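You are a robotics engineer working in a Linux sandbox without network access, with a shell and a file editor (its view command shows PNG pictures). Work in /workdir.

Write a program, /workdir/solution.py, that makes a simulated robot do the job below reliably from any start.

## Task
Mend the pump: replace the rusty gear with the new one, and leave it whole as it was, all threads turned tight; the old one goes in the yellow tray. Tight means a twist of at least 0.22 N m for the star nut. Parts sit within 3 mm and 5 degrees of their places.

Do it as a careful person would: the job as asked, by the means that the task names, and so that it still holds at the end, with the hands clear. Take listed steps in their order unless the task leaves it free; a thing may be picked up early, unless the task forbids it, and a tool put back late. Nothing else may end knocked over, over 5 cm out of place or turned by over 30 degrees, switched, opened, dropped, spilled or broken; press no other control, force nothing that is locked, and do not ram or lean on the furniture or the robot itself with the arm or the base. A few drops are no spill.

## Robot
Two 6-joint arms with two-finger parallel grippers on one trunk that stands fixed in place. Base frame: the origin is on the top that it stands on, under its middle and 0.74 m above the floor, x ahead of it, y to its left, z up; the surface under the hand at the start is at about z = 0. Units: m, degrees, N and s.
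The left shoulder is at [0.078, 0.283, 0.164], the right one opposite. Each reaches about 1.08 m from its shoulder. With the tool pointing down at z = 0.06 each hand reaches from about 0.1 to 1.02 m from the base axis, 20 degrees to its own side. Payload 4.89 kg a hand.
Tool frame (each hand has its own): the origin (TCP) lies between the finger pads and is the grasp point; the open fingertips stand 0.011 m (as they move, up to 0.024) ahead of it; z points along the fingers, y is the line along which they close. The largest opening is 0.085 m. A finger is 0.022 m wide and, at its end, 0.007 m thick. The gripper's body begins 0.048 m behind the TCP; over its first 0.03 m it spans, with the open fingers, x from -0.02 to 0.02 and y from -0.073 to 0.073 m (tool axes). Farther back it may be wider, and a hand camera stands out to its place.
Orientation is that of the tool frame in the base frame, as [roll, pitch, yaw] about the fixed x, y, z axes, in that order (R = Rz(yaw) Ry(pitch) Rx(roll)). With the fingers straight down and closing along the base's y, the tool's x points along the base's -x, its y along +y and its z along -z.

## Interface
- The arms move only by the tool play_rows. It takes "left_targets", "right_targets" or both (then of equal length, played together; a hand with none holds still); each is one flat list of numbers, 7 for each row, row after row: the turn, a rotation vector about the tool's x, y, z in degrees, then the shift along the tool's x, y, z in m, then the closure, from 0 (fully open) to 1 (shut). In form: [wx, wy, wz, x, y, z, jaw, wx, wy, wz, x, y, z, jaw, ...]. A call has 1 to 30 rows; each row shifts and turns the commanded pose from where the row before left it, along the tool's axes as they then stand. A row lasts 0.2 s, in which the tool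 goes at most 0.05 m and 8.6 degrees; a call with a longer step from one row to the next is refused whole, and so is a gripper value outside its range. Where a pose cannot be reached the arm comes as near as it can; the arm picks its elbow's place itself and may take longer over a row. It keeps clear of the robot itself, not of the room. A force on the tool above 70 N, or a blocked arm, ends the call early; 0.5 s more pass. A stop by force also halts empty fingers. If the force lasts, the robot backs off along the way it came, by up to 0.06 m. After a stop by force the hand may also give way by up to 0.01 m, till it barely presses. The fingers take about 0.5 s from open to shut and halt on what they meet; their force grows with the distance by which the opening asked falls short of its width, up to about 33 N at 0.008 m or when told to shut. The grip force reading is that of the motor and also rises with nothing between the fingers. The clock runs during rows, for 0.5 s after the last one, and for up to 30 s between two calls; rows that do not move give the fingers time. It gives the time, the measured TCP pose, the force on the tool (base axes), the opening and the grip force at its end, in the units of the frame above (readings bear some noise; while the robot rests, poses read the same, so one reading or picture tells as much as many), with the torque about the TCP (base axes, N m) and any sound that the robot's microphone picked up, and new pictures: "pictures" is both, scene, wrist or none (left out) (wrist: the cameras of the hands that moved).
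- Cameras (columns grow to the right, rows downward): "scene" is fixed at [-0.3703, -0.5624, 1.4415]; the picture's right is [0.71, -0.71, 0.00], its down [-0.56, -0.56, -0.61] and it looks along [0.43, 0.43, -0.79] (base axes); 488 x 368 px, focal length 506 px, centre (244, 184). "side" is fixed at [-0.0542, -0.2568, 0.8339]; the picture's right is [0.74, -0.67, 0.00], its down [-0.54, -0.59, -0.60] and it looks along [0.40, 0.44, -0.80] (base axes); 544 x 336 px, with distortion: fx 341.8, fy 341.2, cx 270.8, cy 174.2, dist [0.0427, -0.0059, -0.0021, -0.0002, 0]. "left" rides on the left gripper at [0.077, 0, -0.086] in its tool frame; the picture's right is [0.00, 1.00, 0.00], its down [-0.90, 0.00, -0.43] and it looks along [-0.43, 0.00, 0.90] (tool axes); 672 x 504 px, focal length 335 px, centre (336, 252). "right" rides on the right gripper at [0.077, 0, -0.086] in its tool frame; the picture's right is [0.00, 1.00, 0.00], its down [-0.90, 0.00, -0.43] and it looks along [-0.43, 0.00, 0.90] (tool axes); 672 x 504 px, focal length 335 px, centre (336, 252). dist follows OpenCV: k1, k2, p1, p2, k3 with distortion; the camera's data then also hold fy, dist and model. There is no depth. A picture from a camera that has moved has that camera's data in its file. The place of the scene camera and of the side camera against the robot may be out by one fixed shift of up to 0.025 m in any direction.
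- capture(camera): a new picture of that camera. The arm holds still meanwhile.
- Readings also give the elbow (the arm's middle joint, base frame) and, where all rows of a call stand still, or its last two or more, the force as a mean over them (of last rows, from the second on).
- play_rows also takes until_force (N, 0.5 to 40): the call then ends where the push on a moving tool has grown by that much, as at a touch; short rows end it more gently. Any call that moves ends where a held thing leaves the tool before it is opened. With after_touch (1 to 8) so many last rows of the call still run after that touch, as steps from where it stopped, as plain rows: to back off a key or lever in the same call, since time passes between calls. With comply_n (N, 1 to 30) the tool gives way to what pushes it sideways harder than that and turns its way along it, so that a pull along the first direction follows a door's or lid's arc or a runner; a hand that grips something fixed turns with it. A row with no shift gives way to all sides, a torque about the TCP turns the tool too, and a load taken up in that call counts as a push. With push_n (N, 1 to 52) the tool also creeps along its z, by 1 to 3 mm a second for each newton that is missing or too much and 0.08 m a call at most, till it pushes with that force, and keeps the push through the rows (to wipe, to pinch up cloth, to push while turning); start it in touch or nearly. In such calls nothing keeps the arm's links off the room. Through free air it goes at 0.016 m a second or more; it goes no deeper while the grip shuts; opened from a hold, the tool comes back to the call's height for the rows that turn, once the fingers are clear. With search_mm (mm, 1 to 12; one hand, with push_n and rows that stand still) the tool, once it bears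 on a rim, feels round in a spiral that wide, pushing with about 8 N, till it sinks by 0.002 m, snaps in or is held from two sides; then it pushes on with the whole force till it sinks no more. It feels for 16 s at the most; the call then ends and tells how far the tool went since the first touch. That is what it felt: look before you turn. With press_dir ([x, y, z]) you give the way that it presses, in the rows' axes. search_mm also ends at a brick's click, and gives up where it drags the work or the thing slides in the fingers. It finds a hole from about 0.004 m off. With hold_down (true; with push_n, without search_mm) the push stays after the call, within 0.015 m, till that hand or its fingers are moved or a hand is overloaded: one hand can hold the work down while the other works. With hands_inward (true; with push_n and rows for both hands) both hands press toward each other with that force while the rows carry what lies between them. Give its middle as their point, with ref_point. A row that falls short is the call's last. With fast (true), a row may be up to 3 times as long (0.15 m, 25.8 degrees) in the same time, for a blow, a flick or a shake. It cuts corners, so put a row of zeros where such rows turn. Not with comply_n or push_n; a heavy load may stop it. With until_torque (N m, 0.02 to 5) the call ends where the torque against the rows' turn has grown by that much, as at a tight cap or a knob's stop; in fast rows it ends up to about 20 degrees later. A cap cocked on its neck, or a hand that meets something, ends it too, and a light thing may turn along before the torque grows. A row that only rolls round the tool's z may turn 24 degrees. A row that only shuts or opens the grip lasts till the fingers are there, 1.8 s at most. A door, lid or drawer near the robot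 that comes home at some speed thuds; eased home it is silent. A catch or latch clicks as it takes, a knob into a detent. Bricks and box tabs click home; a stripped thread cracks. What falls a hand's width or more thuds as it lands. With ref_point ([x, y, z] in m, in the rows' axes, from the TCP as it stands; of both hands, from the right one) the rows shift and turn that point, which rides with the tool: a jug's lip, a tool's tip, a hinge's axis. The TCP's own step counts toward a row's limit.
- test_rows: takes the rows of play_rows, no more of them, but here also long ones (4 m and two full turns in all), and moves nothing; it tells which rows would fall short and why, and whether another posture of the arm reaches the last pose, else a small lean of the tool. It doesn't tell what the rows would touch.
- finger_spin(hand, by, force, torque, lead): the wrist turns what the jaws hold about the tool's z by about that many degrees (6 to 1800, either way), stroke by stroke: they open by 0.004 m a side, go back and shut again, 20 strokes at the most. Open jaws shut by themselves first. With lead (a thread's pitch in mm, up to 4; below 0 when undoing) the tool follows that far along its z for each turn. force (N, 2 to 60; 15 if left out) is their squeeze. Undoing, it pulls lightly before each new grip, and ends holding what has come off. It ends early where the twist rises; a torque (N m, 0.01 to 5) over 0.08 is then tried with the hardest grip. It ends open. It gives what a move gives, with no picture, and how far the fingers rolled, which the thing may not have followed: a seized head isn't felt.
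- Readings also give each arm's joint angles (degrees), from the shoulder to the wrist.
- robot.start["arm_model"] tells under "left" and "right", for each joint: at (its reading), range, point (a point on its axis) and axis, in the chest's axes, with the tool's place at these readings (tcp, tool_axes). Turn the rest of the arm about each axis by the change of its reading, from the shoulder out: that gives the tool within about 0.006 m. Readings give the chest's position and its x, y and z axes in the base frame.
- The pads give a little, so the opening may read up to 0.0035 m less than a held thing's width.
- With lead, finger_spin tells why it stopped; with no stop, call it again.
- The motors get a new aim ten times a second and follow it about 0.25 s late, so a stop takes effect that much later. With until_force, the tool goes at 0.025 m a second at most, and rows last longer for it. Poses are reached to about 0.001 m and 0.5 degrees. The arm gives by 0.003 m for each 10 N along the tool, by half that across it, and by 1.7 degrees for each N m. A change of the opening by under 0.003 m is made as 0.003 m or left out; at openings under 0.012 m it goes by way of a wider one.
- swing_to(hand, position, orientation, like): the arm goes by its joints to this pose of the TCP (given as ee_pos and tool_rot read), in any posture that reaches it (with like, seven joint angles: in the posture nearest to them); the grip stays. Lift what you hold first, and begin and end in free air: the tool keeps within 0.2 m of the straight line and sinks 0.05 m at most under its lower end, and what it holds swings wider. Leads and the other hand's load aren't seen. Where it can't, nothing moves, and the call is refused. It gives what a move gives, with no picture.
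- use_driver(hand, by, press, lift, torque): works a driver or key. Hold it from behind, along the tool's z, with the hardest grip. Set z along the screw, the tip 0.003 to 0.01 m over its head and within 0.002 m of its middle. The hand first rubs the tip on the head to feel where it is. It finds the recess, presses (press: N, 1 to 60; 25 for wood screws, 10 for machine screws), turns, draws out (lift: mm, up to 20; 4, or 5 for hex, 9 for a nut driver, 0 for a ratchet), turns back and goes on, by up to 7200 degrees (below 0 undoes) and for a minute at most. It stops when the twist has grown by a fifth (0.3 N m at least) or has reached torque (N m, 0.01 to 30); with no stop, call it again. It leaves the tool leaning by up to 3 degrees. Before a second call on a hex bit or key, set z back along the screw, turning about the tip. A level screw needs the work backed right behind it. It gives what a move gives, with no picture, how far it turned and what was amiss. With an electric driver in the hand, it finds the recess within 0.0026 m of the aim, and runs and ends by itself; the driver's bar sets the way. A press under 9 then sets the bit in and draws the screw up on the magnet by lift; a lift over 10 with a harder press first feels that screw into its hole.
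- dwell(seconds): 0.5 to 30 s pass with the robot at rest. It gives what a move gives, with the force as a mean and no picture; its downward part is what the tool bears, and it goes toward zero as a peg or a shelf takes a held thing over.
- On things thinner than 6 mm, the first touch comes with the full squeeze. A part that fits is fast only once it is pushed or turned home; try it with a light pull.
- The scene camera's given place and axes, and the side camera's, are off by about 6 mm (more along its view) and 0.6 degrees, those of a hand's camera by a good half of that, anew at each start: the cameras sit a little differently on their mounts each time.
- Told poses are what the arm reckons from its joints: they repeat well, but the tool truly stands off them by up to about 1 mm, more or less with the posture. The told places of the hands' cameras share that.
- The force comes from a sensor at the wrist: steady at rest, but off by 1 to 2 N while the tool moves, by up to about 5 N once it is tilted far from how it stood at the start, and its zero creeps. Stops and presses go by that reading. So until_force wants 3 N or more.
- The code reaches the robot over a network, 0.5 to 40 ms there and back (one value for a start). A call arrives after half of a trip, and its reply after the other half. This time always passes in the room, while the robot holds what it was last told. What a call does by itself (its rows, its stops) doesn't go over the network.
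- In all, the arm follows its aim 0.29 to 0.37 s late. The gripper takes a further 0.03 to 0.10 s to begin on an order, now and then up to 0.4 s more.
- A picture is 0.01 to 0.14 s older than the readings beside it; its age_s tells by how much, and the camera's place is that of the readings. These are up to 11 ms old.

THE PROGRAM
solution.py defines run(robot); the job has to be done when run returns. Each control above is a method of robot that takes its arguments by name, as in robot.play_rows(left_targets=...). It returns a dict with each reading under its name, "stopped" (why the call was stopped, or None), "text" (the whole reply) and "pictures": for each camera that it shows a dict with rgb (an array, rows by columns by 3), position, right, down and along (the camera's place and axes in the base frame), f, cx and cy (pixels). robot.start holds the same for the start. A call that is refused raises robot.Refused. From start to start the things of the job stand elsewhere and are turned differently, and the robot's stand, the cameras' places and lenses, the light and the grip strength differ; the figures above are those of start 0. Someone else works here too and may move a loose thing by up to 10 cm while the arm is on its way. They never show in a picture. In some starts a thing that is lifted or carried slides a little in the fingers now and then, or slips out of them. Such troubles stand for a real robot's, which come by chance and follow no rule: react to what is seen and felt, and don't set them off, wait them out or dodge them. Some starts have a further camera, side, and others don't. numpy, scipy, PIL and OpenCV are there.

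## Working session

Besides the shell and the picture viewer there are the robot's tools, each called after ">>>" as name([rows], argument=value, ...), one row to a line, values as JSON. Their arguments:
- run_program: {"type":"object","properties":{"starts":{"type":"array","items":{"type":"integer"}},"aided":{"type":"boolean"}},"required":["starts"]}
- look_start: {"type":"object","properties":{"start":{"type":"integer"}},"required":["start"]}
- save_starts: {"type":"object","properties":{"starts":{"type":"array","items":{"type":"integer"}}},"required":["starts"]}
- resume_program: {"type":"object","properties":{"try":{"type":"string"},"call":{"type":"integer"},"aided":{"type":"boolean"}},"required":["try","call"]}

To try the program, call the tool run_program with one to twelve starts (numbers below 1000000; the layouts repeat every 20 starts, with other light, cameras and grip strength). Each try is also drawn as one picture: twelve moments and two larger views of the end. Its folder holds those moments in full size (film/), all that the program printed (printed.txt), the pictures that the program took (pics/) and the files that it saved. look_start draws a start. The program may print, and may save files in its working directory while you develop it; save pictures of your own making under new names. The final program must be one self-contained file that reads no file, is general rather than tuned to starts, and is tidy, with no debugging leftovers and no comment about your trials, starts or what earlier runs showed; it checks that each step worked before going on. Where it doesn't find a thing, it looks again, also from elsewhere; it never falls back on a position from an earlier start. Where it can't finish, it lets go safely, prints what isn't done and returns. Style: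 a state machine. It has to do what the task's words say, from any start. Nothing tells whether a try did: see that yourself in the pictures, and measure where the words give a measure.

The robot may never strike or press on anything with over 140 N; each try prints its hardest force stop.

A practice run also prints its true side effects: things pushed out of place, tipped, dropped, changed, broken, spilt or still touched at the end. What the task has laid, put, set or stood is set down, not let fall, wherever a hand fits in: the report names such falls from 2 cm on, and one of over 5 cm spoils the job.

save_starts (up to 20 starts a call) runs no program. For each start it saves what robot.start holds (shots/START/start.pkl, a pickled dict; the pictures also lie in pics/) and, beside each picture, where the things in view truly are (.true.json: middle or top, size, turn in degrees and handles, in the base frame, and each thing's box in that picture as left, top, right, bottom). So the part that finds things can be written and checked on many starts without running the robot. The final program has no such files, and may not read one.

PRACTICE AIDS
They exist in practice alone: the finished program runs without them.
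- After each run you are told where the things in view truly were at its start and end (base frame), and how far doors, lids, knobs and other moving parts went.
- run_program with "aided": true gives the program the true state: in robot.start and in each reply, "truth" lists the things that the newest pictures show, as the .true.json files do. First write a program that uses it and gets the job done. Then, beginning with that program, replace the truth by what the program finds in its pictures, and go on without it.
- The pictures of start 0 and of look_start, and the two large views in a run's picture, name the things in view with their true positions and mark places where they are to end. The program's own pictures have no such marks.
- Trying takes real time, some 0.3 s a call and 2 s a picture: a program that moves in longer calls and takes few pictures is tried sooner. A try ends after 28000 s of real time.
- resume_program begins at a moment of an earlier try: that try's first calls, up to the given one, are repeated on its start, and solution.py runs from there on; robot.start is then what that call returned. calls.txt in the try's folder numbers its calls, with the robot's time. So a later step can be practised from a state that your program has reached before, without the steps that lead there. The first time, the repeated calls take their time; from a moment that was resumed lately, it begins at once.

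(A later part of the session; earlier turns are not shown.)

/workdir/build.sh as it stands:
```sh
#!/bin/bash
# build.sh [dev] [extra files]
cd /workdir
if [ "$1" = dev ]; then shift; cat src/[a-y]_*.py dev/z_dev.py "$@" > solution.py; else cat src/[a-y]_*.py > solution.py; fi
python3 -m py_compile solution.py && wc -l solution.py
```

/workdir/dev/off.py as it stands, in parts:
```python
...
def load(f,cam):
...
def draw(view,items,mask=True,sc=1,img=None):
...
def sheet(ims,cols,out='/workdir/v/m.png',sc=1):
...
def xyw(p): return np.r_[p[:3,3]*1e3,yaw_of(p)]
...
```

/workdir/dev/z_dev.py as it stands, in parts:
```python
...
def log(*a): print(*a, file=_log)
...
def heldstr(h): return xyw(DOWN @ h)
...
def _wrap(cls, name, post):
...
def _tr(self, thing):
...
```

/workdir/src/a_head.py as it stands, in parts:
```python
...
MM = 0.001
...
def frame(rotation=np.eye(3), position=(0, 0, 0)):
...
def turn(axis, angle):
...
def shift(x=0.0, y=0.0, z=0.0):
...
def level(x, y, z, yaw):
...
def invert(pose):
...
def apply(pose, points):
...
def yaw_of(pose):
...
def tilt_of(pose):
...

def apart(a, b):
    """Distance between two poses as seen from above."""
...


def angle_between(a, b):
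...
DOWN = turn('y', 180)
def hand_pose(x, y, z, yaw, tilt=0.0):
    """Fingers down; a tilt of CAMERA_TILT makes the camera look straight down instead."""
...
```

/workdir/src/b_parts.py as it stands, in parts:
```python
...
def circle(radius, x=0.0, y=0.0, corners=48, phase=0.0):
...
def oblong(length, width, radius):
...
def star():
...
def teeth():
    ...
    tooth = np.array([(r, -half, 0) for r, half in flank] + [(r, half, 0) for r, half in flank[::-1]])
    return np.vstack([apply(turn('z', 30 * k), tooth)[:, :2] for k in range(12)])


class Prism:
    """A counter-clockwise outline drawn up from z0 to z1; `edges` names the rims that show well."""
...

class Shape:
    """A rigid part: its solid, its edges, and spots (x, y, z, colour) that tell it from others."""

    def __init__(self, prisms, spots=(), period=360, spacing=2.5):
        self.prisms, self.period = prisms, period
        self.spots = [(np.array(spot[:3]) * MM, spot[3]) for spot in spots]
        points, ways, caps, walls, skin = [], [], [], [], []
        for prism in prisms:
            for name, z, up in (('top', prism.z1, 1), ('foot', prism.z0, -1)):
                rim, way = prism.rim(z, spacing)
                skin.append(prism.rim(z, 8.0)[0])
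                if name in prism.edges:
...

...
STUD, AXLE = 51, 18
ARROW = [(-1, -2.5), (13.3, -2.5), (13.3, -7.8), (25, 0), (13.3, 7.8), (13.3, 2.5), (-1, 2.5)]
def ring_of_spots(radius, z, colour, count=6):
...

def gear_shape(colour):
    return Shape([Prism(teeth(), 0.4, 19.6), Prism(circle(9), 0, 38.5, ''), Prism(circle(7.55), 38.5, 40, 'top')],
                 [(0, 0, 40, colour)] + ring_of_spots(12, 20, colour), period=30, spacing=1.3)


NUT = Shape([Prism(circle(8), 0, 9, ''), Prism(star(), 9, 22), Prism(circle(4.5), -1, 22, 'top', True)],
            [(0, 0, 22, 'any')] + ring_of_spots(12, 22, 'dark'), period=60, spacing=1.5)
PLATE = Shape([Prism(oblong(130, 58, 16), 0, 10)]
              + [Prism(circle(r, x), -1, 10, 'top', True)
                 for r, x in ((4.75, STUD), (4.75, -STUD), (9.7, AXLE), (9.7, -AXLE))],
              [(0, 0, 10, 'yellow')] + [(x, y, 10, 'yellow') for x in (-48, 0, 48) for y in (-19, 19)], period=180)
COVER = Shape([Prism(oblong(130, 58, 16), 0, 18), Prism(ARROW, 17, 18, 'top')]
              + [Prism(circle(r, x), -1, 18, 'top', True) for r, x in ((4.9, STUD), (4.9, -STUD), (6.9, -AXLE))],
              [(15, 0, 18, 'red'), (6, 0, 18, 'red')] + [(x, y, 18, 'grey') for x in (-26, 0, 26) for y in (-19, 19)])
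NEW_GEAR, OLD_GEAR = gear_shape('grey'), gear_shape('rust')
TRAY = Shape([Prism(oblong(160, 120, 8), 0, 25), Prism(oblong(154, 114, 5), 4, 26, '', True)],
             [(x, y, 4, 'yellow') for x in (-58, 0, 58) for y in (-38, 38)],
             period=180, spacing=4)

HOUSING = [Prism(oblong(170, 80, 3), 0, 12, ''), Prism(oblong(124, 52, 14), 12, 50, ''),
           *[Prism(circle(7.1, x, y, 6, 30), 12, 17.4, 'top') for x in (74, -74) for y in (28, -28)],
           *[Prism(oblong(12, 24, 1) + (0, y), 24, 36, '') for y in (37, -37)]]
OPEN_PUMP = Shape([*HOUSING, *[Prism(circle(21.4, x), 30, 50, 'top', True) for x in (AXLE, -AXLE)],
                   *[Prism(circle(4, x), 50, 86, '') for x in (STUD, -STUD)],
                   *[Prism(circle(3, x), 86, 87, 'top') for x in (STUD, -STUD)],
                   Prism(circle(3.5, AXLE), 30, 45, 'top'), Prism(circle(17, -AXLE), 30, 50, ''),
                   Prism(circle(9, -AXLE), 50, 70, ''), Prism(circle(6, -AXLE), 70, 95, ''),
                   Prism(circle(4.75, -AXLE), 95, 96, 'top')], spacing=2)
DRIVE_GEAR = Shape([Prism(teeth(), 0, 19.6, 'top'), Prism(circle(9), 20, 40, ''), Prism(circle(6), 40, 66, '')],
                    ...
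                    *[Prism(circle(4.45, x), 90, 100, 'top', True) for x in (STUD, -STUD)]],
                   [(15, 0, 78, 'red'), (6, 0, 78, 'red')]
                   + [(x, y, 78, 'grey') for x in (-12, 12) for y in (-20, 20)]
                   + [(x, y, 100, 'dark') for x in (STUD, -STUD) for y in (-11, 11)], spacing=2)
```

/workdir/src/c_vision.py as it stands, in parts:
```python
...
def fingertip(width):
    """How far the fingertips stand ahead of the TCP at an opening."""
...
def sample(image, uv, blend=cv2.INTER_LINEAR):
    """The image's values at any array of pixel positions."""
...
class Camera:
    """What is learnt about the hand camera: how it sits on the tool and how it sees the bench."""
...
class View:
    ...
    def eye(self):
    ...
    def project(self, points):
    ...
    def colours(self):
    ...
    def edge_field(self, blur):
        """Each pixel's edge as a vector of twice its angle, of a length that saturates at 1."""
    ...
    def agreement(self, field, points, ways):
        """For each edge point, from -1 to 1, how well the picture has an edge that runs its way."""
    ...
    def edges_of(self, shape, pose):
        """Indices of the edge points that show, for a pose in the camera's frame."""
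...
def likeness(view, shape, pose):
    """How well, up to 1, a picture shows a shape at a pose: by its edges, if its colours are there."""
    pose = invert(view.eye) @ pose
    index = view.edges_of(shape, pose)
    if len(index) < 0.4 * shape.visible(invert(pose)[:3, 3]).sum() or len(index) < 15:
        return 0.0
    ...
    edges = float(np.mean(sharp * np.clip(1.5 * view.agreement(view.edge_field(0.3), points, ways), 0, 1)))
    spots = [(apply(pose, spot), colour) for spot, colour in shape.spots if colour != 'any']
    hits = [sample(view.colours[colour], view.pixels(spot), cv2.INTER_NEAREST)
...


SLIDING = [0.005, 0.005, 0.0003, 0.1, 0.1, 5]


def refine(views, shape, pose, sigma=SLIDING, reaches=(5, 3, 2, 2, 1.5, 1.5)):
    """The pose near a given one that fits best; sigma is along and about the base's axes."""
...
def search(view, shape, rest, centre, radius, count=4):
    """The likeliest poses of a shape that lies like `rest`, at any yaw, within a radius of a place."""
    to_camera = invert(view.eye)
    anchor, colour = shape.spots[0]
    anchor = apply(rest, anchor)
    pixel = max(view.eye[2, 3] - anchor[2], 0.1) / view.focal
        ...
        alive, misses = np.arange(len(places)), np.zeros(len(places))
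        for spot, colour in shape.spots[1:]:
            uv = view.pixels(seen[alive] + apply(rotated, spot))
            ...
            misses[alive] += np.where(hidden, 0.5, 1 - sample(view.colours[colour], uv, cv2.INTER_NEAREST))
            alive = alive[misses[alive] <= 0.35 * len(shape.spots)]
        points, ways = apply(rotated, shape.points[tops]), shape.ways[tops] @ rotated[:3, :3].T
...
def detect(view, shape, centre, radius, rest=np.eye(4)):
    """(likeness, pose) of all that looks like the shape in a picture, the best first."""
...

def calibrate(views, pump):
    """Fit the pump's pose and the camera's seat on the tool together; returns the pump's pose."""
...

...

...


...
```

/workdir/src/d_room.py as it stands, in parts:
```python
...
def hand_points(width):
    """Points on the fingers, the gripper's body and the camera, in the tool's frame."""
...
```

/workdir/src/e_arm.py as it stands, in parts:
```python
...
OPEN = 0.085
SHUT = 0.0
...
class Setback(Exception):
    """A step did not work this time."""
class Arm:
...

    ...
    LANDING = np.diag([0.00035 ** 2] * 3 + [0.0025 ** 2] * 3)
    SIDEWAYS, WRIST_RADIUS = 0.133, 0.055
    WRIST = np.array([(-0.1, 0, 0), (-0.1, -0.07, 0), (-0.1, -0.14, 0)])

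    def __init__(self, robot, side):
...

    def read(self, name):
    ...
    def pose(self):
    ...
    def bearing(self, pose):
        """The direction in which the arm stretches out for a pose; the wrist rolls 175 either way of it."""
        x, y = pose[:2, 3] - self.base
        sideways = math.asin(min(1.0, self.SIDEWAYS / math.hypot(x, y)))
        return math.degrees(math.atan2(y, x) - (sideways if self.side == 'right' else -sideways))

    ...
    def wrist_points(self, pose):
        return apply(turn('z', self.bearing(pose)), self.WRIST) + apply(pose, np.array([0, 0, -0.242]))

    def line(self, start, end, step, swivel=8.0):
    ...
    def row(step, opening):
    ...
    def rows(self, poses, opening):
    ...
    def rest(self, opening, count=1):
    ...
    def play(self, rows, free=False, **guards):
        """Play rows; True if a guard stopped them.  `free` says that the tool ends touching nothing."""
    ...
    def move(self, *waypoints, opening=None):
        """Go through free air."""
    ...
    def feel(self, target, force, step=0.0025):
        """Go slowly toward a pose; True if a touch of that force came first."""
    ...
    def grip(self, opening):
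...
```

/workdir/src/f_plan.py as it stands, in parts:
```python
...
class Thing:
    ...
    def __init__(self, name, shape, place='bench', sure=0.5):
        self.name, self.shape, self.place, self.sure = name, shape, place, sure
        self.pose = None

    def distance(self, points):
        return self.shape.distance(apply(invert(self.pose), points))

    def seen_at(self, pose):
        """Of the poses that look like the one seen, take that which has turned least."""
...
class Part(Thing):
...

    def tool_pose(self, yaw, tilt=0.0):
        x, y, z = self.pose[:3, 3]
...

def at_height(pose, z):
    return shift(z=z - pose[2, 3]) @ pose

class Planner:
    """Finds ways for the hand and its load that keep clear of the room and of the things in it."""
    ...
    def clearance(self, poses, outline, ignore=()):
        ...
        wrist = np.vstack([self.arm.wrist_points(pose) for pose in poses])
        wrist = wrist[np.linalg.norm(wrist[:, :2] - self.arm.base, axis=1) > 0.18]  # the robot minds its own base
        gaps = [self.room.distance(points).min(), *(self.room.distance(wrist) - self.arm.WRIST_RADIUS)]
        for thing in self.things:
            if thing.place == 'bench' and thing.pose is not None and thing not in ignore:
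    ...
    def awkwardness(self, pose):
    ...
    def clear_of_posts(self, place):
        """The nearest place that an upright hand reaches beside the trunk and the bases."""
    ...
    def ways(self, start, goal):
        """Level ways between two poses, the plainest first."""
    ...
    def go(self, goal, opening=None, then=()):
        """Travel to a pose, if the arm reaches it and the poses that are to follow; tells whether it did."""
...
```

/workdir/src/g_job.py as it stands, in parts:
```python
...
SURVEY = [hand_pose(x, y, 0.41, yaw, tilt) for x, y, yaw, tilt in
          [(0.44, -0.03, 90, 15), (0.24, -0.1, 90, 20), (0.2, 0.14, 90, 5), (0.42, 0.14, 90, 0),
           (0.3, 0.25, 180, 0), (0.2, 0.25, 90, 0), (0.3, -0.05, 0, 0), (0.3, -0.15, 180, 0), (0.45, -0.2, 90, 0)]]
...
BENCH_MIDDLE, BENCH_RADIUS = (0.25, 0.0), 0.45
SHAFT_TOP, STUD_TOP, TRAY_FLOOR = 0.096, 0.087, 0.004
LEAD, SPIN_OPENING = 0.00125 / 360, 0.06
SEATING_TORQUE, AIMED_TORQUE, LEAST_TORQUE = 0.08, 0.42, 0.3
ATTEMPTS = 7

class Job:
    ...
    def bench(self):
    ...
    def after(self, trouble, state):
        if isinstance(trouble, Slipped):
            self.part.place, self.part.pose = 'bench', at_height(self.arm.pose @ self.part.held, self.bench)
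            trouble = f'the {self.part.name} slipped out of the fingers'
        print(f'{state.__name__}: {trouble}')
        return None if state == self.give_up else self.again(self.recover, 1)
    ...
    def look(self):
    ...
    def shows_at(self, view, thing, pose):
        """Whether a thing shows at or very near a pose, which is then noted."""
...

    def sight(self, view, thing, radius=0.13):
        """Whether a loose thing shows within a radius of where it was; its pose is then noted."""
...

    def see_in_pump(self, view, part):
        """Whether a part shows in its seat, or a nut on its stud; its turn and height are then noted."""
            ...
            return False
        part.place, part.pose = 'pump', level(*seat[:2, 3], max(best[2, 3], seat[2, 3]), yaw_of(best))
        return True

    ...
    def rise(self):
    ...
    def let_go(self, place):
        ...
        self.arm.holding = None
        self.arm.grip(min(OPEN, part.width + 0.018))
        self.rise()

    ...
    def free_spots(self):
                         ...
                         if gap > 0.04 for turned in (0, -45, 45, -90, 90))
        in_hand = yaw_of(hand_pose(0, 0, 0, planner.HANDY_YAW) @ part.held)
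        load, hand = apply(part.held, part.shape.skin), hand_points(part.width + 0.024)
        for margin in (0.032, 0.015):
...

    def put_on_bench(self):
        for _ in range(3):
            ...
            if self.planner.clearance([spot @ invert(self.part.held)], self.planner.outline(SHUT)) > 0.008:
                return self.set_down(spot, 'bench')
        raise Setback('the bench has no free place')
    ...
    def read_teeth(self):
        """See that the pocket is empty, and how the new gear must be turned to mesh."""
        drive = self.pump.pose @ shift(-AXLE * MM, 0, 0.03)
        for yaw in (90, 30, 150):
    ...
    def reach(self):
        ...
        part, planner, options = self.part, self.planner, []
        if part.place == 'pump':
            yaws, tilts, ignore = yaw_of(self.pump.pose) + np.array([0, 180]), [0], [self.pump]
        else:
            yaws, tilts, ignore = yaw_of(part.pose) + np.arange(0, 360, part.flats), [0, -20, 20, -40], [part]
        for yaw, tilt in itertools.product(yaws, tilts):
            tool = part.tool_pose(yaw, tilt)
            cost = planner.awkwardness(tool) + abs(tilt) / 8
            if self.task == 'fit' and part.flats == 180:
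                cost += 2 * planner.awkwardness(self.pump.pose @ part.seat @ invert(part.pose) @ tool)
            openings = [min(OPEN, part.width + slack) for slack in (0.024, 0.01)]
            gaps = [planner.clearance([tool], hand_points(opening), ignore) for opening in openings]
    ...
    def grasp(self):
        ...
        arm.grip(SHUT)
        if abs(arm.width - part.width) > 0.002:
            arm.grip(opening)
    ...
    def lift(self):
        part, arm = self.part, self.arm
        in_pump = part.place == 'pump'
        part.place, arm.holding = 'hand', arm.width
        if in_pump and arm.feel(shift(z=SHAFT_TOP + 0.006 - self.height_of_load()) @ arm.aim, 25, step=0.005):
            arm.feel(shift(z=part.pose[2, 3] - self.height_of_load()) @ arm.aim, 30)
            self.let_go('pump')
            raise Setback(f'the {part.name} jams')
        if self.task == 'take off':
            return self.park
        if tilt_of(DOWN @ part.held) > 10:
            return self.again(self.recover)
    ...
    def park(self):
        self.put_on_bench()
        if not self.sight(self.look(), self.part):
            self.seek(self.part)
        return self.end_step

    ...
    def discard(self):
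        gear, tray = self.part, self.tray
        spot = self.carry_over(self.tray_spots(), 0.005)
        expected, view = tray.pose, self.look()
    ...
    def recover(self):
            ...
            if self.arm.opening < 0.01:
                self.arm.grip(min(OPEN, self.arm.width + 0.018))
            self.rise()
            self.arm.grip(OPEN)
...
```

View /workdir/v/m.png

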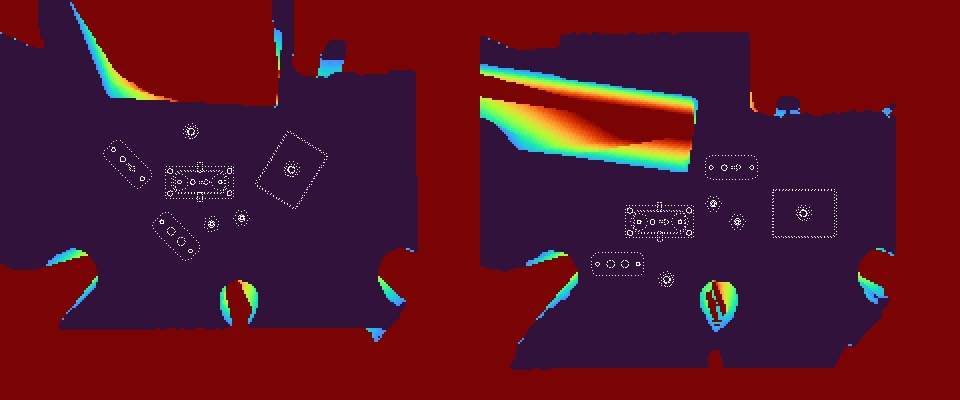

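```bash
cd /workdir && python3 - <<'E'
def sub(f, a, b, n=1):
    s=open(f).read(); assert s.count(a)==n,(s.count(a),a); open(f,'w').write(s.replace(a,b))
P='src/f_plan.py'; G='src/g_job.py'; A='src/e_arm.py'
sub(P,'''        wrist = wrist[np.linalg.norm(wrist[:, :2] - self.arm.base, axis=1) > 0.18]  # the robot minds its own base
        gaps = [self.room.distance(points).min(), *(self.room.distance(wrist) - self.arm.WRIST_RADIUS)]
''','''        gaps = [self.room.distance(points).min(), wrist[:, 2].min() - self.arm.WRIST_RADIUS]
        for post, _ in self.posts:  # the arm itself keeps its wrist off the robot's body
            wrist = wrist[np.linalg.norm(wrist[:, :2] - post, axis=1) > 0.18]
        gaps += list(self.room.distance(wrist) - self.arm.WRIST_RADIUS)
''')
sub(A,'''    SIDEWAYS, WRIST_RADIUS = 0.133, 0.055
    WRIST = np.array([(-0.1, 0, 0), (-0.1, -0.07, 0), (-0.1, -0.14, 0)])
''','''    SIDEWAYS, WRIST_RADIUS, WRIST = 0.133, 0.055, np.array([0, 0, -0.242])
''')
sub(A,'''        x, y = pose[:2, 3] - self.base
''','''        x, y = apply(pose, self.WRIST)[:2] - self.base
''')
sub(A,'''        return apply(turn('z', self.bearing(pose)), self.WRIST) + apply(pose, np.array([0, 0, -0.242]))
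''','''        """Points in the joints that stand out from the tool's axis, behind the hand."""
        aside = turn('z', self.bearing(pose))[:3, 1]
        back = np.cross(aside, pose[:3, 2])
        return apply(pose, self.WRIST) + 0.1 * back / np.linalg.norm(back) - np.outer((0, 0.07, 0.14), aside)
''')
E
python3 -c "
import numpy as np
print(np.cross([0,1,0],[0,0,-1]))"
cat > dev/x_drop.py <<'E'
def HOOK(job):
    arm, part = job.arm, job.part
    rng = np.random.default_rng(SEED)
    for k in range(12):
        h = (0.04, 0.115, 0.08, 0.115)[k % 4]; moving = k % 2
        x, y = 0.27, -0.02
        tool = level(x, y, h, yaw_of(hand_pose(0,0,0,90) @ part.held)) @ invert(part.held)
        job.planner.go(shift(x=-0.06*moving) @ tool)
        arm.holding = None
        if moving: arm.play(arm.rows([shift(x=-0.03) @ tool], SHUT) + [arm.row(shift(z=0) @ invert(tool) @ shift(x=0.03) @ tool, part.width + 0.004)] * 3)
        else: arm.play(arm.rest(part.width + 0.004))
        part.place, part.pose = 'bench', level(x, y, job.bench, 0)
        arm.move(hand_pose(x, y, 0.17, 90), opening=OPEN)
        job.look()
        t = [t for t in job.robot.truth if KEY in t['name'] and t['centre'][2] < 0.05]
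        log('DROP', h, moving, t)
        if not t or (t[0].get('tilt') or 0) > 10:
            for p in (hand_pose(x, y, 0.1, 90), hand_pose(x, y, 0.1, 0), hand_pose(x, y, 0.27, 90)):
                arm.move(p); job.look()
            return None
        job.find(); job.reach(); job.grasp(); part.place, arm.holding = 'hand', arm.width
E
ls runs/019_start24/*.pk | tr '\n' ' ' | sed 's/runs.019_start24.//g'; python3 dev/mkresume.py runs/019_start24/st*_park.pk 2>/dev/null; f=$(ls runs/019_start24/st*_park.pk | head -1); python3 dev/mkresume.py $f; echo "SEED=1; KEY='nut'" > dev/x_par.py; ./build.sh dev dev/x_resume.py dev/x_par.py dev/x_drop.py
```

```text
[-1  0  0]
st000_make_room.pk st002_survey.pk st014_measure_pump.pk st029_find.pk st032_reach_for_nut.pk st035_unscrew.pk st085_lift.pk st086_park.pk st094_find.pk st097_reach_for_nut.pk st100_unscrew.pk st143_lift.pk st144_park.pk st152_find.pk st155_reach.pk st157_grasp.pk st159_lift.pk st160_park.pk st168_find.pk st171_reach.pk st173_grasp.pk st175_lift.pk st176_park.pk st184_find.pk st187_reach.pk st189_grasp.pk st191_lift.pk st192_discard.pk st200_read_teeth.pk st203_find.pk st206_reach.pk st208_grasp.pk st214_fit.pk st214_lift.pk st222_find.pk st225_reach.pk st227_grasp.pk st233_fit.pk st233_lift.pk st241_find.pk st244_reach.pk st246_grasp.pk st252_fit.pk st252_lift.pk st260_find.pk st263_reach.pk st265_grasp.pk st271_lift.pk st271_offer_nut.pk st276_start_thread.pk st281_find.pk st284_reach_for_nut.pk st287_run_down.pk st323_tighten.pk st339_find.pk st342_reach.pk st344_grasp.pk st350_lift.pk st350_offer_nut.pk st355_start_thread.pk st360_find.pk st363_reach_for_nut.pk st366_run_down.pk st402_tighten.pk st417_inspect.pk 86 runs/019_start24/st144_park.pk
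86 park
1606 solution.py
```

>>> resume_program(try="019_start24", call=86, aided=true)

```text
start 24: the program ran to its end; ended at 213 s after 27 calls; force stops 0; side effects: none; picture: runs/020_start24/film.png
truly, at the start (base frame, m): drive gear middle [0.245, 0.118, 0.063], turned -90.0 degrees; new gear middle [0.368, 0.074, 0.02], turned -41.0 degrees; bearing plate middle [0.245, 0.1, 0.055], turned -90.0 degrees; pump cover middle [0.245, 0.1, 0.069], turned -90.0 degrees; star nut middle [0.245, 0.151, 0.089], turned -90.0 degrees; star nut middle [0.245, 0.049, 0.089], turned -90.0 degrees; yellow tray top [0.301, -0.129, 0.004], turned -82.0 degrees; repair tool box lid middle [0.589, -0.33, 0.167], turned to -0.0 degrees (shut 0.0, open 105.0); repair tool box middle [0.59, -0.33, 0.062], turned -90.0 degrees; leaflet middle [0.525, 0.19, 0.133], turned -92.0 degrees; worn parts tray middle [0.301, -0.129, 0.013], turned -82.0 degrees
truly, at the end (base frame, m): drive gear middle [0.245, 0.118, 0.063], turned -90.0 degrees; new gear middle [0.368, 0.074, 0.02], turned -41.0 degrees; bearing plate middle [0.245, 0.1, 0.055], turned -90.0 degrees; pump cover middle [0.245, 0.1, 0.069], turned -90.0 degrees; star nut middle [0.245, 0.151, 0.089], turned -90.0 degrees; star nut middle [0.197, -0.033, 0.011], turned -158.0 degrees; yellow tray top [0.301, -0.129, 0.004], turned -82.0 degrees; worn parts tray middle [0.301, -0.129, 0.013], turned -82.0 degrees; leaflet middle [0.525, 0.19, 0.133], turned -92.0 degrees
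truly, parts that move: repair tool box lid turns from 0 (shut) to 105 (open) degrees: -0 at the start, -0 to -0 on the way, -0 at the end
```

```bash
cd /workdir && grep DROP runs/020_start24/log.txt | cut -c1-400; cat > dev/t13.py <<'E'
from off import *
cam=Camera(); ims=[]
for f in sorted(glob.glob(sys.argv[1]+'/v*.pkl'))[-int(sys.argv[2]):]:
    v=load(f,cam); cam.mount=v.d['mount']
    t=[t for t in v.truth if sys.argv[3] in t['name'] and t['centre'][2]<0.05][0]
    u=v.project(np.array(t['centre'])).astype(int); r=int(0.035/np.linalg.norm(v.eye[:3,3]-t['centre'])*v.focal)
    c=cv2.getRectSubPix(v.rgb,(2*r,2*r),(float(u[0]),float(u[1])))
    ims.append(cv2.resize((255*(c/255.)**0.6).astype(np.uint8),(300,300),interpolation=cv2.INTER_CUBIC))
sheet(ims,4)
E
cd dev; python3 t13.py ../runs/020_start24 4 nut
```

```text
DROP 0.04 0 [{'name': 'star nut', 'centre': [0.27, -0.019, 0.011], 'size': [0.041, 0.036, 0.022], 'yaw': -27.0, 'tilt': 0, 'foot_top_z': [0.0, 0.022]}]
DROP 0.115 1 [{'name': 'star nut', 'centre': [0.197, -0.033, 0.011], 'size': [0.041, 0.036, 0.022], 'yaw': -158.0, 'tilt': 180, 'foot_top_z': [0.0, 0.022]}]
```

View /workdir/v/m.png

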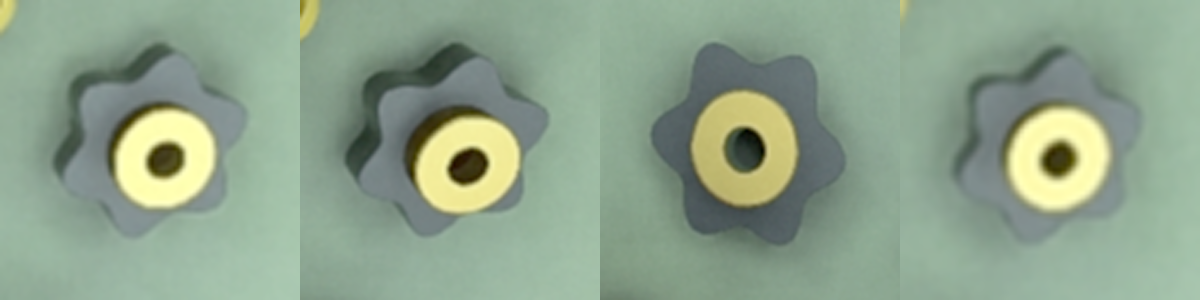

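```bash
cd /workdir && cp -r src /tmp/src_v1 && python3 - <<'E'
def sub(f, a, b, n=1):
    s=open(f).read(); assert s.count(a)==n,(s.count(a),a); open(f,'w').write(s.replace(a,b))
def between(f, a, b, new):
    s=open(f).read(); i=s.index(a); j=s.index(b,i); open(f,'w').write(s[:i]+new+s[j:])
H='src/a_head.py'; B='src/b_parts.py'; V='src/c_vision.py'; P='src/f_plan.py'; G='src/g_job.py'; A='src/e_arm.py'
sub(H,'''def apart(a, b):''','''def pitch_of(held):
    """The tilt that the hand has when the part in it stands upright."""
    return math.degrees(math.atan2(held[0, 2], -held[2, 2]))


def apart(a, b):''')
sub(B,"turn('z', 30 * k)","turn('z', 15 + 30 * k)")
between(B,'class Shape:','        points, ways, caps','''class Shape:
    """A rigid part: its solid, its edges, and spots (x, y, z, colour) that tell it from others.

    The spots are listed by the part's tilt; `tumbles` are the ways in which it may lie after a fall.
    """

    def __init__(self, prisms, spots=None, tumbles=(), period=360, spacing=2.5):
        self.prisms, self.tumbles, self.period = prisms, [np.eye(4), *tumbles], period
        self.spots = {tilt: [(np.array(spot[:3]) * MM, spot[3]) for spot in listed]
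                      for tilt, listed in (spots or {0: []}).items()}
''')
sub(B,'''    def distance(self, points):
        """Signed distance of points, given in the part's frame''','''    def spots_at(self, pose):
        return self.spots[min(self.spots, key=lambda tilt: abs(tilt - tilt_of(pose)))]

    def lowest(self, pose):
        return float(apply(pose, self.skin)[:, 2].min())

    def lay(self, pose, z):
        """A pose raised or lowered until the part's lowest point is at a height."""
        return shift(z=z - self.lowest(pose)) @ pose

    def distance(self, points):
        """Signed distance of points, given in the part's frame''')
between(B,'def gear_shape','HOUSING =','''def gear_shape(colour):
    return Shape([Prism(teeth(), 0.4, 19.6), Prism(circle(9), 0, 38.5, ''), Prism(circle(7.55), 38.5, 40, 'top')],
                 {0: [(0, 0, 40, colour)] + ring_of_spots(12, 20, colour),
                  90: [(0, 0, z, colour) for z in (30, 35)] + ring_of_spots(10, 10, colour)},
                 [turn('x', tilt) for tilt in (90, 119, 180)], period=30, spacing=1.3)


LEANING = [turn(axis, side * tilt) for axis, tilt in (('y', 12), ('y', 28), ('x', 20), ('x', 45)) for side in (1, -1)]
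NUT = Shape([Prism(circle(11), 0, 9, 'foot'), Prism(star(), 9, 22),
             Prism(circle(4.5), 1, 22, 'top', True), Prism(circle(4.1), 0, 9, 'foot', True)],
            {0: [(0, 0, 22, 'any')] + ring_of_spots(9, 22, 'dark'),
             100: [(0, 0, 15, 'any')] + ring_of_spots(15, 16, 'dark'),
             180: [(0, 0, 0, 'any')] + ring_of_spots(7.5, 0, 'yellow')},
            [turn('x', tilt) for tilt in (53, 90, 180)], period=60, spacing=1.5)
PLATE = Shape([Prism(oblong(130, 58, 16), 0, 10)]
              + [Prism(circle(r, x), -1, 10, 'top', True)
                 for r, x in ((4.75, STUD), (4.75, -STUD), (9.7, AXLE), (9.7, -AXLE))],
              {0: [(0, 0, 10, 'yellow')] + [(x, y, 10, 'yellow') for x in (-48, 0, 48) for y in (-19, 19)]},
              LEANING[::2], period=180)
COVER = Shape([Prism(oblong(130, 58, 16), 0, 18), Prism(ARROW, 17, 18, 'top')]
              + [Prism(circle(r, x), -1, 18, 'top', True) for r, x in ((4.9, STUD), (4.9, -STUD), (6.9, -AXLE))],
              {0: [(15, 0, 18, 'red'), (6, 0, 18, 'red')]
               + [(x, y, 18, 'grey') for x in (-26, 0, 26) for y in (-19, 19)]}, LEANING)
NEW_GEAR, OLD_GEAR = gear_shape('grey'), gear_shape('rust')
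TRAY = Shape([Prism(oblong(160, 120, 8), 0, 25), Prism(oblong(154, 114, 5), 4, 26, '', True)],
             {0: [(x, y, 4, 'yellow') for x in (-58, 0, 58) for y in (-38, 38)]}, period=180, spacing=4)

''')
sub(B,'''                   [(15, 0, 78, 'red'), (6, 0, 78, 'red')]
                   + [(x, y, 78, 'grey') for x in (-12, 12) for y in (-20, 20)]
                   + [(x, y, 100, 'dark') for x in (STUD, -STUD) for y in (-11, 11)], spacing=2)''',
'''                   {0: [(15, 0, 78, 'red'), (6, 0, 78, 'red')]
                    + [(x, y, 78, 'grey') for x in (-12, 12) for y in (-20, 20)]
                    + [(x, y, 100, 'dark') for x in (STUD, -STUD) for y in (-11, 11)]}, spacing=2)''')
sub(V,'''    pose = invert(view.eye) @ pose
    index = view.edges_of(shape, pose)
    if len''','''    spots, pose = shape.spots_at(pose), invert(view.eye) @ pose
    index = view.edges_of(shape, pose)
    if len''')
sub(V,"for spot, colour in shape.spots if colour != 'any']","for spot, colour in spots if colour != 'any']")
sub(V,'''    to_camera = invert(view.eye)
    anchor, colour = shape.spots[0]
''','''    to_camera = invert(view.eye)
    (anchor, colour), *spots = shape.spots_at(rest)
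''')
sub(V,"for spot, colour in shape.spots[1:]:","for spot, colour in spots:")
sub(V,"0.35 * len(shape.spots)]","0.35 * (len(spots) + 1)]")
sub(V,'''SLIDING = [0.005, 0.005, 0.0003, 0.1, 0.1, 5]
''','''SLIDING = [0.005, 0.005, 0.0003, 0.1, 0.1, 5]
TUMBLING = [0.005, 0.005, 0.005, 8, 8, 8]
''')
sub(V,'''def calibrate(views, pump):''','''def detect_tumbled(views, shape, centre, radius, bench):
    """Like detect, for a part at any tilt and height: the last picture shows where, the others how far off."""
    fields, eye, starts = [view.edge_field(1.5) for view in views], views[-1].eye[:3, 3], []
    for tumble, height in itertools.product(shape.tumbles, (0.005, 0.04, 0.075)):
        for pose in search(views[-1], shape, shape.lay(tumble, bench + height), centre, radius, count=3):
            ray = pose[:3, 3] - eye
            slides = np.outer(np.arange(-0.02, 0.021, 0.002), ray / ray[2])
            scores = np.zeros(len(slides))
            for view, field in zip(views, fields):
                seen, index = invert(view.eye), view.edges_of(shape, invert(view.eye) @ pose)
                if len(index) > 15:
                    points = apply(seen, apply(pose, shape.points[index]) + slides[:, None])
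                    scores += view.agreement(field, points, shape.ways[index] @ (seen @ pose)[:3, :3].T).mean(1)
            starts.append((scores.max(), shift(*slides[scores.argmax()]) @ pose))
    poses = [refine(views, shape, start, TUMBLING, (5, 4, 3, 2, 1.5, 1.5))
             for _, start in sorted(starts, key=lambda hit: -hit[0])[:14]]
    hits = [(np.mean(sorted(likeness(view, shape, pose) for view in views)[-2:]), pose) for pose in poses
            if shape.lowest(pose) > bench - 0.004]
    return sorted(hits, key=lambda hit: -hit[0])


def calibrate(views, pump):''')
sub(P,'''        self.pose = None

''','''        self.pose, self.tumbled = None, False

''')
between(P,'    def tool_pose(self','def at_height','''    def grip_yaws(self):
        """The hand's yaws at which the fingers close level on the part."""
        step = 30 if tilt_of(self.pose) > 25 and self.flats < 180 else self.flats
        axes = [(self.pose @ turn('z', angle))[:3, 1] for angle in range(0, 360, step)]
        least = min(abs(z) for _, _, z in axes)
        return [math.degrees(math.atan2(-x, y)) for x, y, z in axes if abs(z) < least + 0.2]

    def tool_pose(self, yaw, tilt=0.0):
        """Where the hand grips the part: a slanting pad reaches past its axis and keeps its corner up."""
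        tool = hand_pose(0, 0, 0, yaw, tilt)
        pitch = math.radians(pitch_of(invert(tool) @ self.pose))
        slant = abs(math.sin(pitch))
        aim = apply(self.pose, np.array([0, 0, self.grip + slant * (0.011 + 0.008 * math.cos(pitch))]))
        tips = shift(*aim) @ tool @ shift(z=0.008 * slant)
        floor = self.floor if self.place == 'pump' else self.shape.lowest(self.pose) + 0.0006
        corner = tips[2, 3] - 0.011 * abs(math.sin(math.radians(tilt)))
        return shift(z=max(0.0, floor - corner)) @ tips @ shift(z=-fingertip(self.width))


''')
sub(G,'ATTEMPTS = 7','TILTS = (-30, -15, 0, 20, 40, 58)\nATTEMPTS = 8')
sub(G,'''            self.part.place, self.part.pose = 'bench', at_height(self.arm.pose @ self.part.held, self.bench)
            trouble = f'the {self.part.name} slipped out of the fingers'
''','''            self.part.place, self.part.pose = 'bench', self.part.shape.lay(self.arm.pose @ self.part.held, self.bench)
            self.part.tumbled, trouble = True, f'the {self.part.name} slipped out of the fingers'
        elif self.steps and self.setbacks >= 1:
            self.part.tumbled = True
''')
between(G,'    def sight(self','    def see_in_pump','''    def singled_out(self, thing, hits):
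        """The poses among (likeness, pose) that are surely this thing's, not those of one that looks the same."""
        twins = [other.pose for other in self.parts if other is not thing and other.shape is thing.shape]
        if thing is self.new_gear:
            twins.append(self.pump.pose @ DRIVE_SEAT)
        return [pose for score, pose in hits if score > thing.sure and all(apart(pose, twin) > 0.015 for twin in twins)]

    def sight(self, view, thing, radius=0.13):
        """Whether a loose thing shows, upright or as it lay, within a radius; its pose is then noted."""
        if self.shows_at(view, thing, thing.pose):
            return True
        for height in {self.bench, thing.shape.lowest(thing.pose)}:
            poses = self.singled_out(thing, detect(view, thing.shape, thing.pose[:2, 3], radius, shift(z=height)))
            if poses:
                thing.seen_at(min(poses, key=lambda pose: apart(pose, thing.pose)))
                return True
        return False

    def sight_tumbled(self, views, part, radius):
        """Whether a part shows, lying in any way, in the last picture and another; its pose is then noted."""
        poses = self.singled_out(part, detect_tumbled(views, part.shape, part.pose[:2, 3], radius, self.bench))
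        if not poses:
            return False
        part.seen_at(poses[0])
        if tilt_of(part.pose) < 6 and part.shape.lowest(part.pose) < self.bench + 0.002:
            flat = refine(views, part.shape, level(*part.pose[:2, 3], self.bench, yaw_of(part.pose)))
            if likeness(views[-1], part.shape, flat) > likeness(views[-1], part.shape, part.pose) - 0.1:
                part.pose, part.tumbled = flat, False
        return True

    def notice_moves(self, view):
        """Look for the loose things in whose places the picture shows bare bench."""
        for thing in [self.tray, *self.parts]:
            if thing.place == 'bench':
                spots = apply(thing.pose, np.array([spot for spot, _ in thing.shape.spots_at(thing.pose)]))
                if sample(view.colours['bench'] & view.clear, view.project(spots), cv2.INTER_NEAREST).mean() > 0.2:
                    self.sight(view, thing)

    def seek(self, thing):
        """Look for a loose thing from over its last place, then from ever farther off."""
        x, y = self.planner.clear_of_posts(thing.pose[:2, 3])
        near = [hand_pose(x, y, z, yaw) for z, yaw in ((0.17, 90), (0.2, 180), (0.2, 0), (0.27, 90), (0.25, -90))]
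        outline, views = self.planner.outline(self.arm.opening), []
        for count, pose in enumerate(near + SURVEY):
            if self.planner.clearance([pose], outline) < 0.005 or not self.planner.go(pose):
                continue
            views.append(self.look())
            radius = 0.15 if count < len(near) else BENCH_RADIUS
            if thing in self.parts and apart(thing.pose, self.pump.pose @ thing.seat) < 0.05:
                if self.see_in_pump(views[-1], thing):
                    return
            if (len(views) > 1 and self.sight_tumbled(views[-3:], thing, radius) if thing.tumbled
                    else self.sight(views[-1], thing, radius)):
                return self.notice_moves(views[-1])
        thing.tumbled = thing in self.parts
        raise Setback(f'the {thing.name} is not to be found')

''')
sub(G,'''        part.place, part.pose = 'pump', level(*seat[:2, 3], max(best[2, 3], seat[2, 3]), yaw_of(best))
''','''        part.place, part.tumbled = 'pump', False
        part.pose = level(*seat[:2, 3], max(best[2, 3], seat[2, 3]), yaw_of(best))
''')
sub(G,"drive = self.pump.pose @ shift(-AXLE * MM, 0, 0.03)","drive = self.pump.pose @ DRIVE_SEAT")
sub(G,"SHAFT_TOP, STUD_TOP,","DRIVE_SEAT = shift(-AXLE * MM, 0, 0.03)\nSHAFT_TOP, STUD_TOP,")
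sub(G,"self.arm.grip(min(OPEN, part.width + 0.018))\n        self.rise()","self.arm.grip(min(OPEN, self.arm.width + 0.018))\n        self.rise()")
between(G,"        in_hand = yaw_of(hand_pose(0, 0, 0, planner.HANDY_YAW) @ part.held)\n        load","    def put_on_bench",'''        lying = hand_pose(0, 0, 0, planner.HANDY_YAW, np.clip(pitch_of(part.held), TILTS[0], TILTS[-1])) @ part.held
        lying = part.shape.lay(frame(lying[:3, :3]), self.bench)
        load, hand = apply(part.held, part.shape.skin), hand_points(part.width + 0.024)
        for margin in (0.032, 0.015):
            for _, x, y, turned in options:
                spot = level(x, y, 0, turned) @ lying
                tool = spot @ invert(part.held)
                if (planner.clearance([tool], load) > margin
                        and planner.clearance([tool, upright(tool, spot)], hand) > margin / 2):
                    yield spot

    def carry_over(self, spots, leeway=0.0):
        """Carry the held part over the first of these poses that is in reach; returns that pose.

        With leeway, an upright hand must also reach the places that far around it.
        """
        refused = []
        for spot in spots:
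            if any(apart(spot, other) < 0.02 and angle_between(spot, other) < 10 for other in refused):
                continue
            tool = spot @ invert(self.part.held)
            around = [shift(*offset) @ upright(tool, spot) for offset in circle(leeway, corners=6) if leeway]
            if self.planner.go(shift(z=0.06) @ tool, then=[tool, *around]):
                return spot
            refused.append(spot)
            if len(refused) > 60:
                break
        raise Setback(f'no place for the {self.part.name} is in reach')

    def set_down(self, spot):
        """Lower the held part until it stands, and let go."""
        part, tool = self.part, spot @ invert(self.part.held)
        if not self.arm.feel(shift(z=0.012) @ tool, 4, step=0.005):
            if not self.arm.feel(shift(z=-0.008) @ tool, 4, step=0.002):
                raise Setback(f'the {part.name} met nothing to stand on')
        if self.height_of_load() > spot[2, 3] + 0.01:
            raise Setback(f'something is in the way of the {part.name}')
        self.let_go('bench')
        part.pose = level(*part.pose[:2, 3], part.shape.lowest(spot), yaw_of(part.pose))
        part.tumbled = tilt_of(spot) > 20

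''')
sub(G,"self.set_down(spot, 'bench')","self.set_down(spot)",2)
sub(G,"self.carry_over(self.tray_spots(), 0.005)","self.carry_over(self.tray_spots())")
sub(P,'''class Planner:''','''def upright(tool, spot):
    """The tool's pose with the fingers straight down, over a spot."""
    return hand_pose(*spot[:2, 3], tool[2, 3], yaw_of(tool @ DOWN))


class Planner:''')
between(G,"        if part.place == 'pump':\n            yaws, tilts","            if self.task == 'fit' and part.flats == 180:",'''        if part.place == 'pump':
            yaws, tilts, ignore = yaw_of(self.pump.pose) + np.array([0, 180]), [0], [self.pump]
        else:
            yaws, tilts, ignore = part.grip_yaws(), TILTS, [part]
        for yaw, tilt in itertools.product(yaws, tilts):
            tool = part.tool_pose(yaw, tilt)
            pitch = pitch_of(invert(tool) @ part.pose)
            last_tilt = np.clip(pitch, TILTS[0], TILTS[-1])
            cost = planner.awkwardness(tool) + (abs(tilt) + abs(last_tilt)) / 16 + abs(pitch - last_tilt) / 3
''')
sub(G,"        if abs(arm.width - part.width) > 0.002:","        if abs(arm.width - part.width) > (0.008 if tilt_of(part.pose) > 10 else 0.002):")
sub(G,'''        in_pump = part.place == 'pump'
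        part.place, arm.holding = 'hand', arm.width
        if in_pump and arm.feel(''','''        came_from, part.place, arm.holding = part.place, 'hand', arm.width
        if apart(part.pose, self.pump.pose) < 0.07 and arm.feel(''')
sub(G,"            self.let_go('pump')\n            raise Setback(f'the {part.name} jams')","            self.let_go(came_from)\n            raise Setback(f'the {part.name} jams')")
sub(G,"        if tilt_of(DOWN @ part.held) > 10:","        if tilt_of(part.pose) > 5 or abs(pitch_of(part.held)) > 10:")
sub(G,'''        if not self.sight(self.look(), self.part):
            self.seek(self.part)
        return self.end_step''','''        if self.part.tumbled or not self.sight(self.look(), self.part):
            self.seek(self.part)
        return self.end_step''')
E
cat >> dev/z_dev.py <<'E'
_dt = detect_tumbled
def detect_tumbled(views, shape, *a):
    t = time.process_time(); r = _dt(views, shape, *a)
    log('    tumbled %.0fs' % (time.process_time()-t), ' | '.join('%.2f %s' % (s, xyw(p).round()) for s, p in r[:4])); return r
_wrap(Job, 'sight_tumbled', lambda self, r, views, thing, *a: log('    sight_tumbled', thing.name, r, thing.tumbled, xyw(thing.pose), 'mid', apply(thing.pose, np.array([0,0,thing.shape.height/2]))*1e3, _tr(self, thing)))
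E
./build.sh dev; cat > dev/t14.py <<'E'
from off import *
cam=Camera(); vs=[load(f,cam) for f in sorted(glob.glob('/workdir/runs/020_start24/v*.pkl'))[-4:]]
cam.mount,cam.bench_hue=vs[0].d['mount'],vs[0].d['hue']
t0=time.time(); r=detect_tumbled([vs[0],vs[2]],NUT,(0.25,-0.02),0.15,0.0); print(time.time()-t0)
for s,p in r[:8]: print(round(s,2),xyw(p),round(tilt_of(p),1))
for v in vs: print([round(s,2) for s,_ in detect(v,NUT,(0.25,-0.02),0.15)], round(likeness(v,NUT,r[0][1]),2))
ims=[]
for v in vs:
    im=draw(v,[(NUT,r[0][1])],False,4); u=(v.project(r[0][1][:3,3])*4).astype(int); ims.append(cv2.resize(im[max(0,u[1]-200):u[1]+200,u[0]-200:u[0]+200],(300,300)))
sheet(ims,4)
E
cd dev; python3 t14.py
```

```text
1666 solution.py
12.391664266586304
0.75 [196.85 -33.33  21.06 -21.43] 179.2
0.26 [190.23 -41.37   9.89 143.59] 51.6
0.24 [ 201.19  -43.11   11.87 -158.83] 53.1
0.22 [ 335.18  -57.8    31.83 -162.14] 173.5
0.2 [ 207.44  -35.74   13.22 -101.88] 53.2
0.2 [198.27 -30.56  40.89  66.43] 175.2
0.17 [ 209.24  -35.06   22.19 -125.03] 89.7
0.14 [201.03 -46.35  19.1  179.46] 95.2
[0.34, 0.22] 0.79
[0.33, 0.07] 0.73
[0.17, 0.15, 0.13, 0.08] 0.72
[0.3, 0.17] 0.75
```

View /workdir/v/m.png

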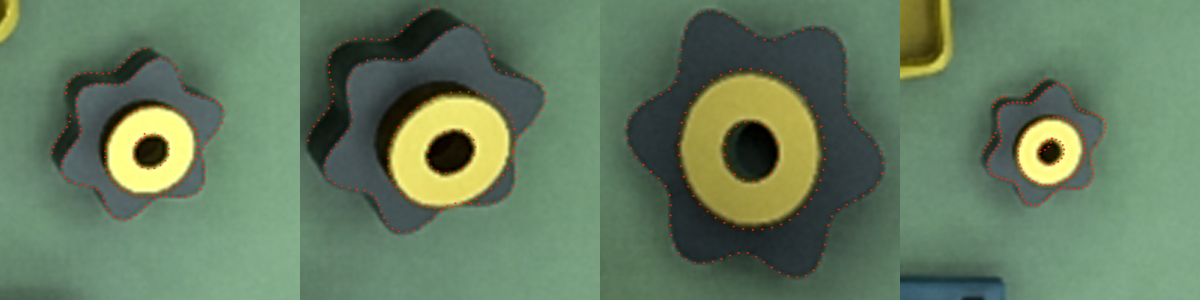

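```bash
cd /workdir && sed -i 's/Prism(circle(11), 0, 9, .foot.)/Prism(circle(10.6), 0, 9, '"'foot'"')/; s/for tilt in (53, 90, 180)/for tilt in (51, 90, 180)/' src/b_parts.py && cat > dev/x_drop.py <<'E'
def HOOK(job):
    arm, part = job.arm, job.part
    rng = np.random.default_rng(SEED); count = [0]
    job.steps = [('fit', part)]
    job.begin_step = lambda: job.find
    def drop():
        log('DONE after setbacks', job.setbacks, 'held', heldstr(part.held))
        count[0] += 1
        if count[0] > DROPS: job.put_on_bench(); return None
        job.setbacks = 0
        x, y, h = WHERE(job, rng, count[0]); speed = rng.choice([0, 0.015, 0.03]); a = rng.uniform(0, 6.28)
        step = np.array([math.cos(a), math.sin(a), 0]) * speed
        tool = level(x, y, h, yaw_of(hand_pose(0,0,0,90 + rng.uniform(-45, 45)) @ part.held)) @ invert(part.held) @ turn('y', rng.choice(DROPTILT))
        job.planner.go(shift(*(-2*step)) @ tool)
        arm.holding = None
        rows = arm.rows([shift(*(k*step)) @ tool for k in (-1, 0, 1)], part.width + 0.006)
        rows[0][6] = 1.0
        arm.play(rows)
        log('DROP', count[0], h, speed)
        raise Slipped
    drop.__name__ = 'drop'
    job.offer_nut = job.fit = drop
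    job.give_up = lambda: log('GAVE UP')
    job.restart = job.begin_step
    return drop
E
cat > dev/x_par.py <<'E'
SEED=1; DROPS=8; DROPTILT=[0,0,25,45]
def WHERE(job, rng, k): return 0.27, -0.02, rng.uniform(0.04, 0.115)
E
./build.sh dev dev/x_resume.py dev/x_par.py dev/x_drop.py
```

```text
1715 solution.py
```

>>> resume_program(try="019_start24", call=86, aided=true)

```text
start 24: the program ran to its end; ended at 604 s after 171 calls; force stops 0; side effects: op tray is still touched; picture: runs/021_start24/film.png
truly, at the start (base frame, m): drive gear middle [0.245, 0.118, 0.063], turned -90.0 degrees; new gear middle [0.368, 0.074, 0.02], turned -41.0 degrees; bearing plate middle [0.245, 0.1, 0.055], turned -90.0 degrees; pump cover middle [0.245, 0.1, 0.069], turned -90.0 degrees; star nut middle [0.245, 0.151, 0.089], turned -90.0 degrees; star nut middle [0.245, 0.049, 0.089], turned -90.0 degrees; yellow tray top [0.301, -0.129, 0.004], turned -82.0 degrees; repair tool box lid middle [0.589, -0.33, 0.167], turned to -0.0 degrees (shut 0.0, open 105.0); repair tool box middle [0.59, -0.33, 0.062], turned -90.0 degrees; leaflet middle [0.525, 0.19, 0.133], turned -92.0 degrees; worn parts tray middle [0.301, -0.129, 0.013], turned -82.0 degrees
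truly, at the end (base frame, m): drive gear middle [0.245, 0.118, 0.063], turned -90.0 degrees; new gear middle [0.368, 0.074, 0.02], turned -41.0 degrees; bearing plate middle [0.245, 0.1, 0.055], turned -90.0 degrees; pump cover middle [0.245, 0.1, 0.069], turned -90.0 degrees; star nut middle [0.245, 0.151, 0.089], turned -90.0 degrees; star nut middle [0.293, -0.028, 0.015], turned -7.0 degrees; worn parts tray middle [0.301, -0.129, 0.013], turned -82.0 degrees; leaflet middle [0.525, 0.19, 0.133], turned -92.0 degrees; repair tool box middle [0.59, -0.33, 0.062], turned -90.0 degrees; repair tool box lid middle [0.589, -0.33, 0.167], turned to -0.0 degrees (shut 0.0, open 105.0)
truly, parts that move: repair tool box lid turns from 0 (shut) to 105 (open) degrees: -0 at the start, -0 to -0 on the way, -0 at the end
drop: the front star nut slipped out of the fingers
drop: the front star nut slipped out of the fingers
drop: the front star nut slipped out of the fingers
drop: the front star nut slipped out of the fingers
grasp: the fingers met something over the front star nut
grasp: the fingers met something over the front star nut
grasp: the fingers met something over the front star nut
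grasp: the fingers met something over the front star nut
grasp: the fingers met something over the front star nut
grasp: the fingers met something over the front star nut
grasp: the fingers met something over the front star nut
```

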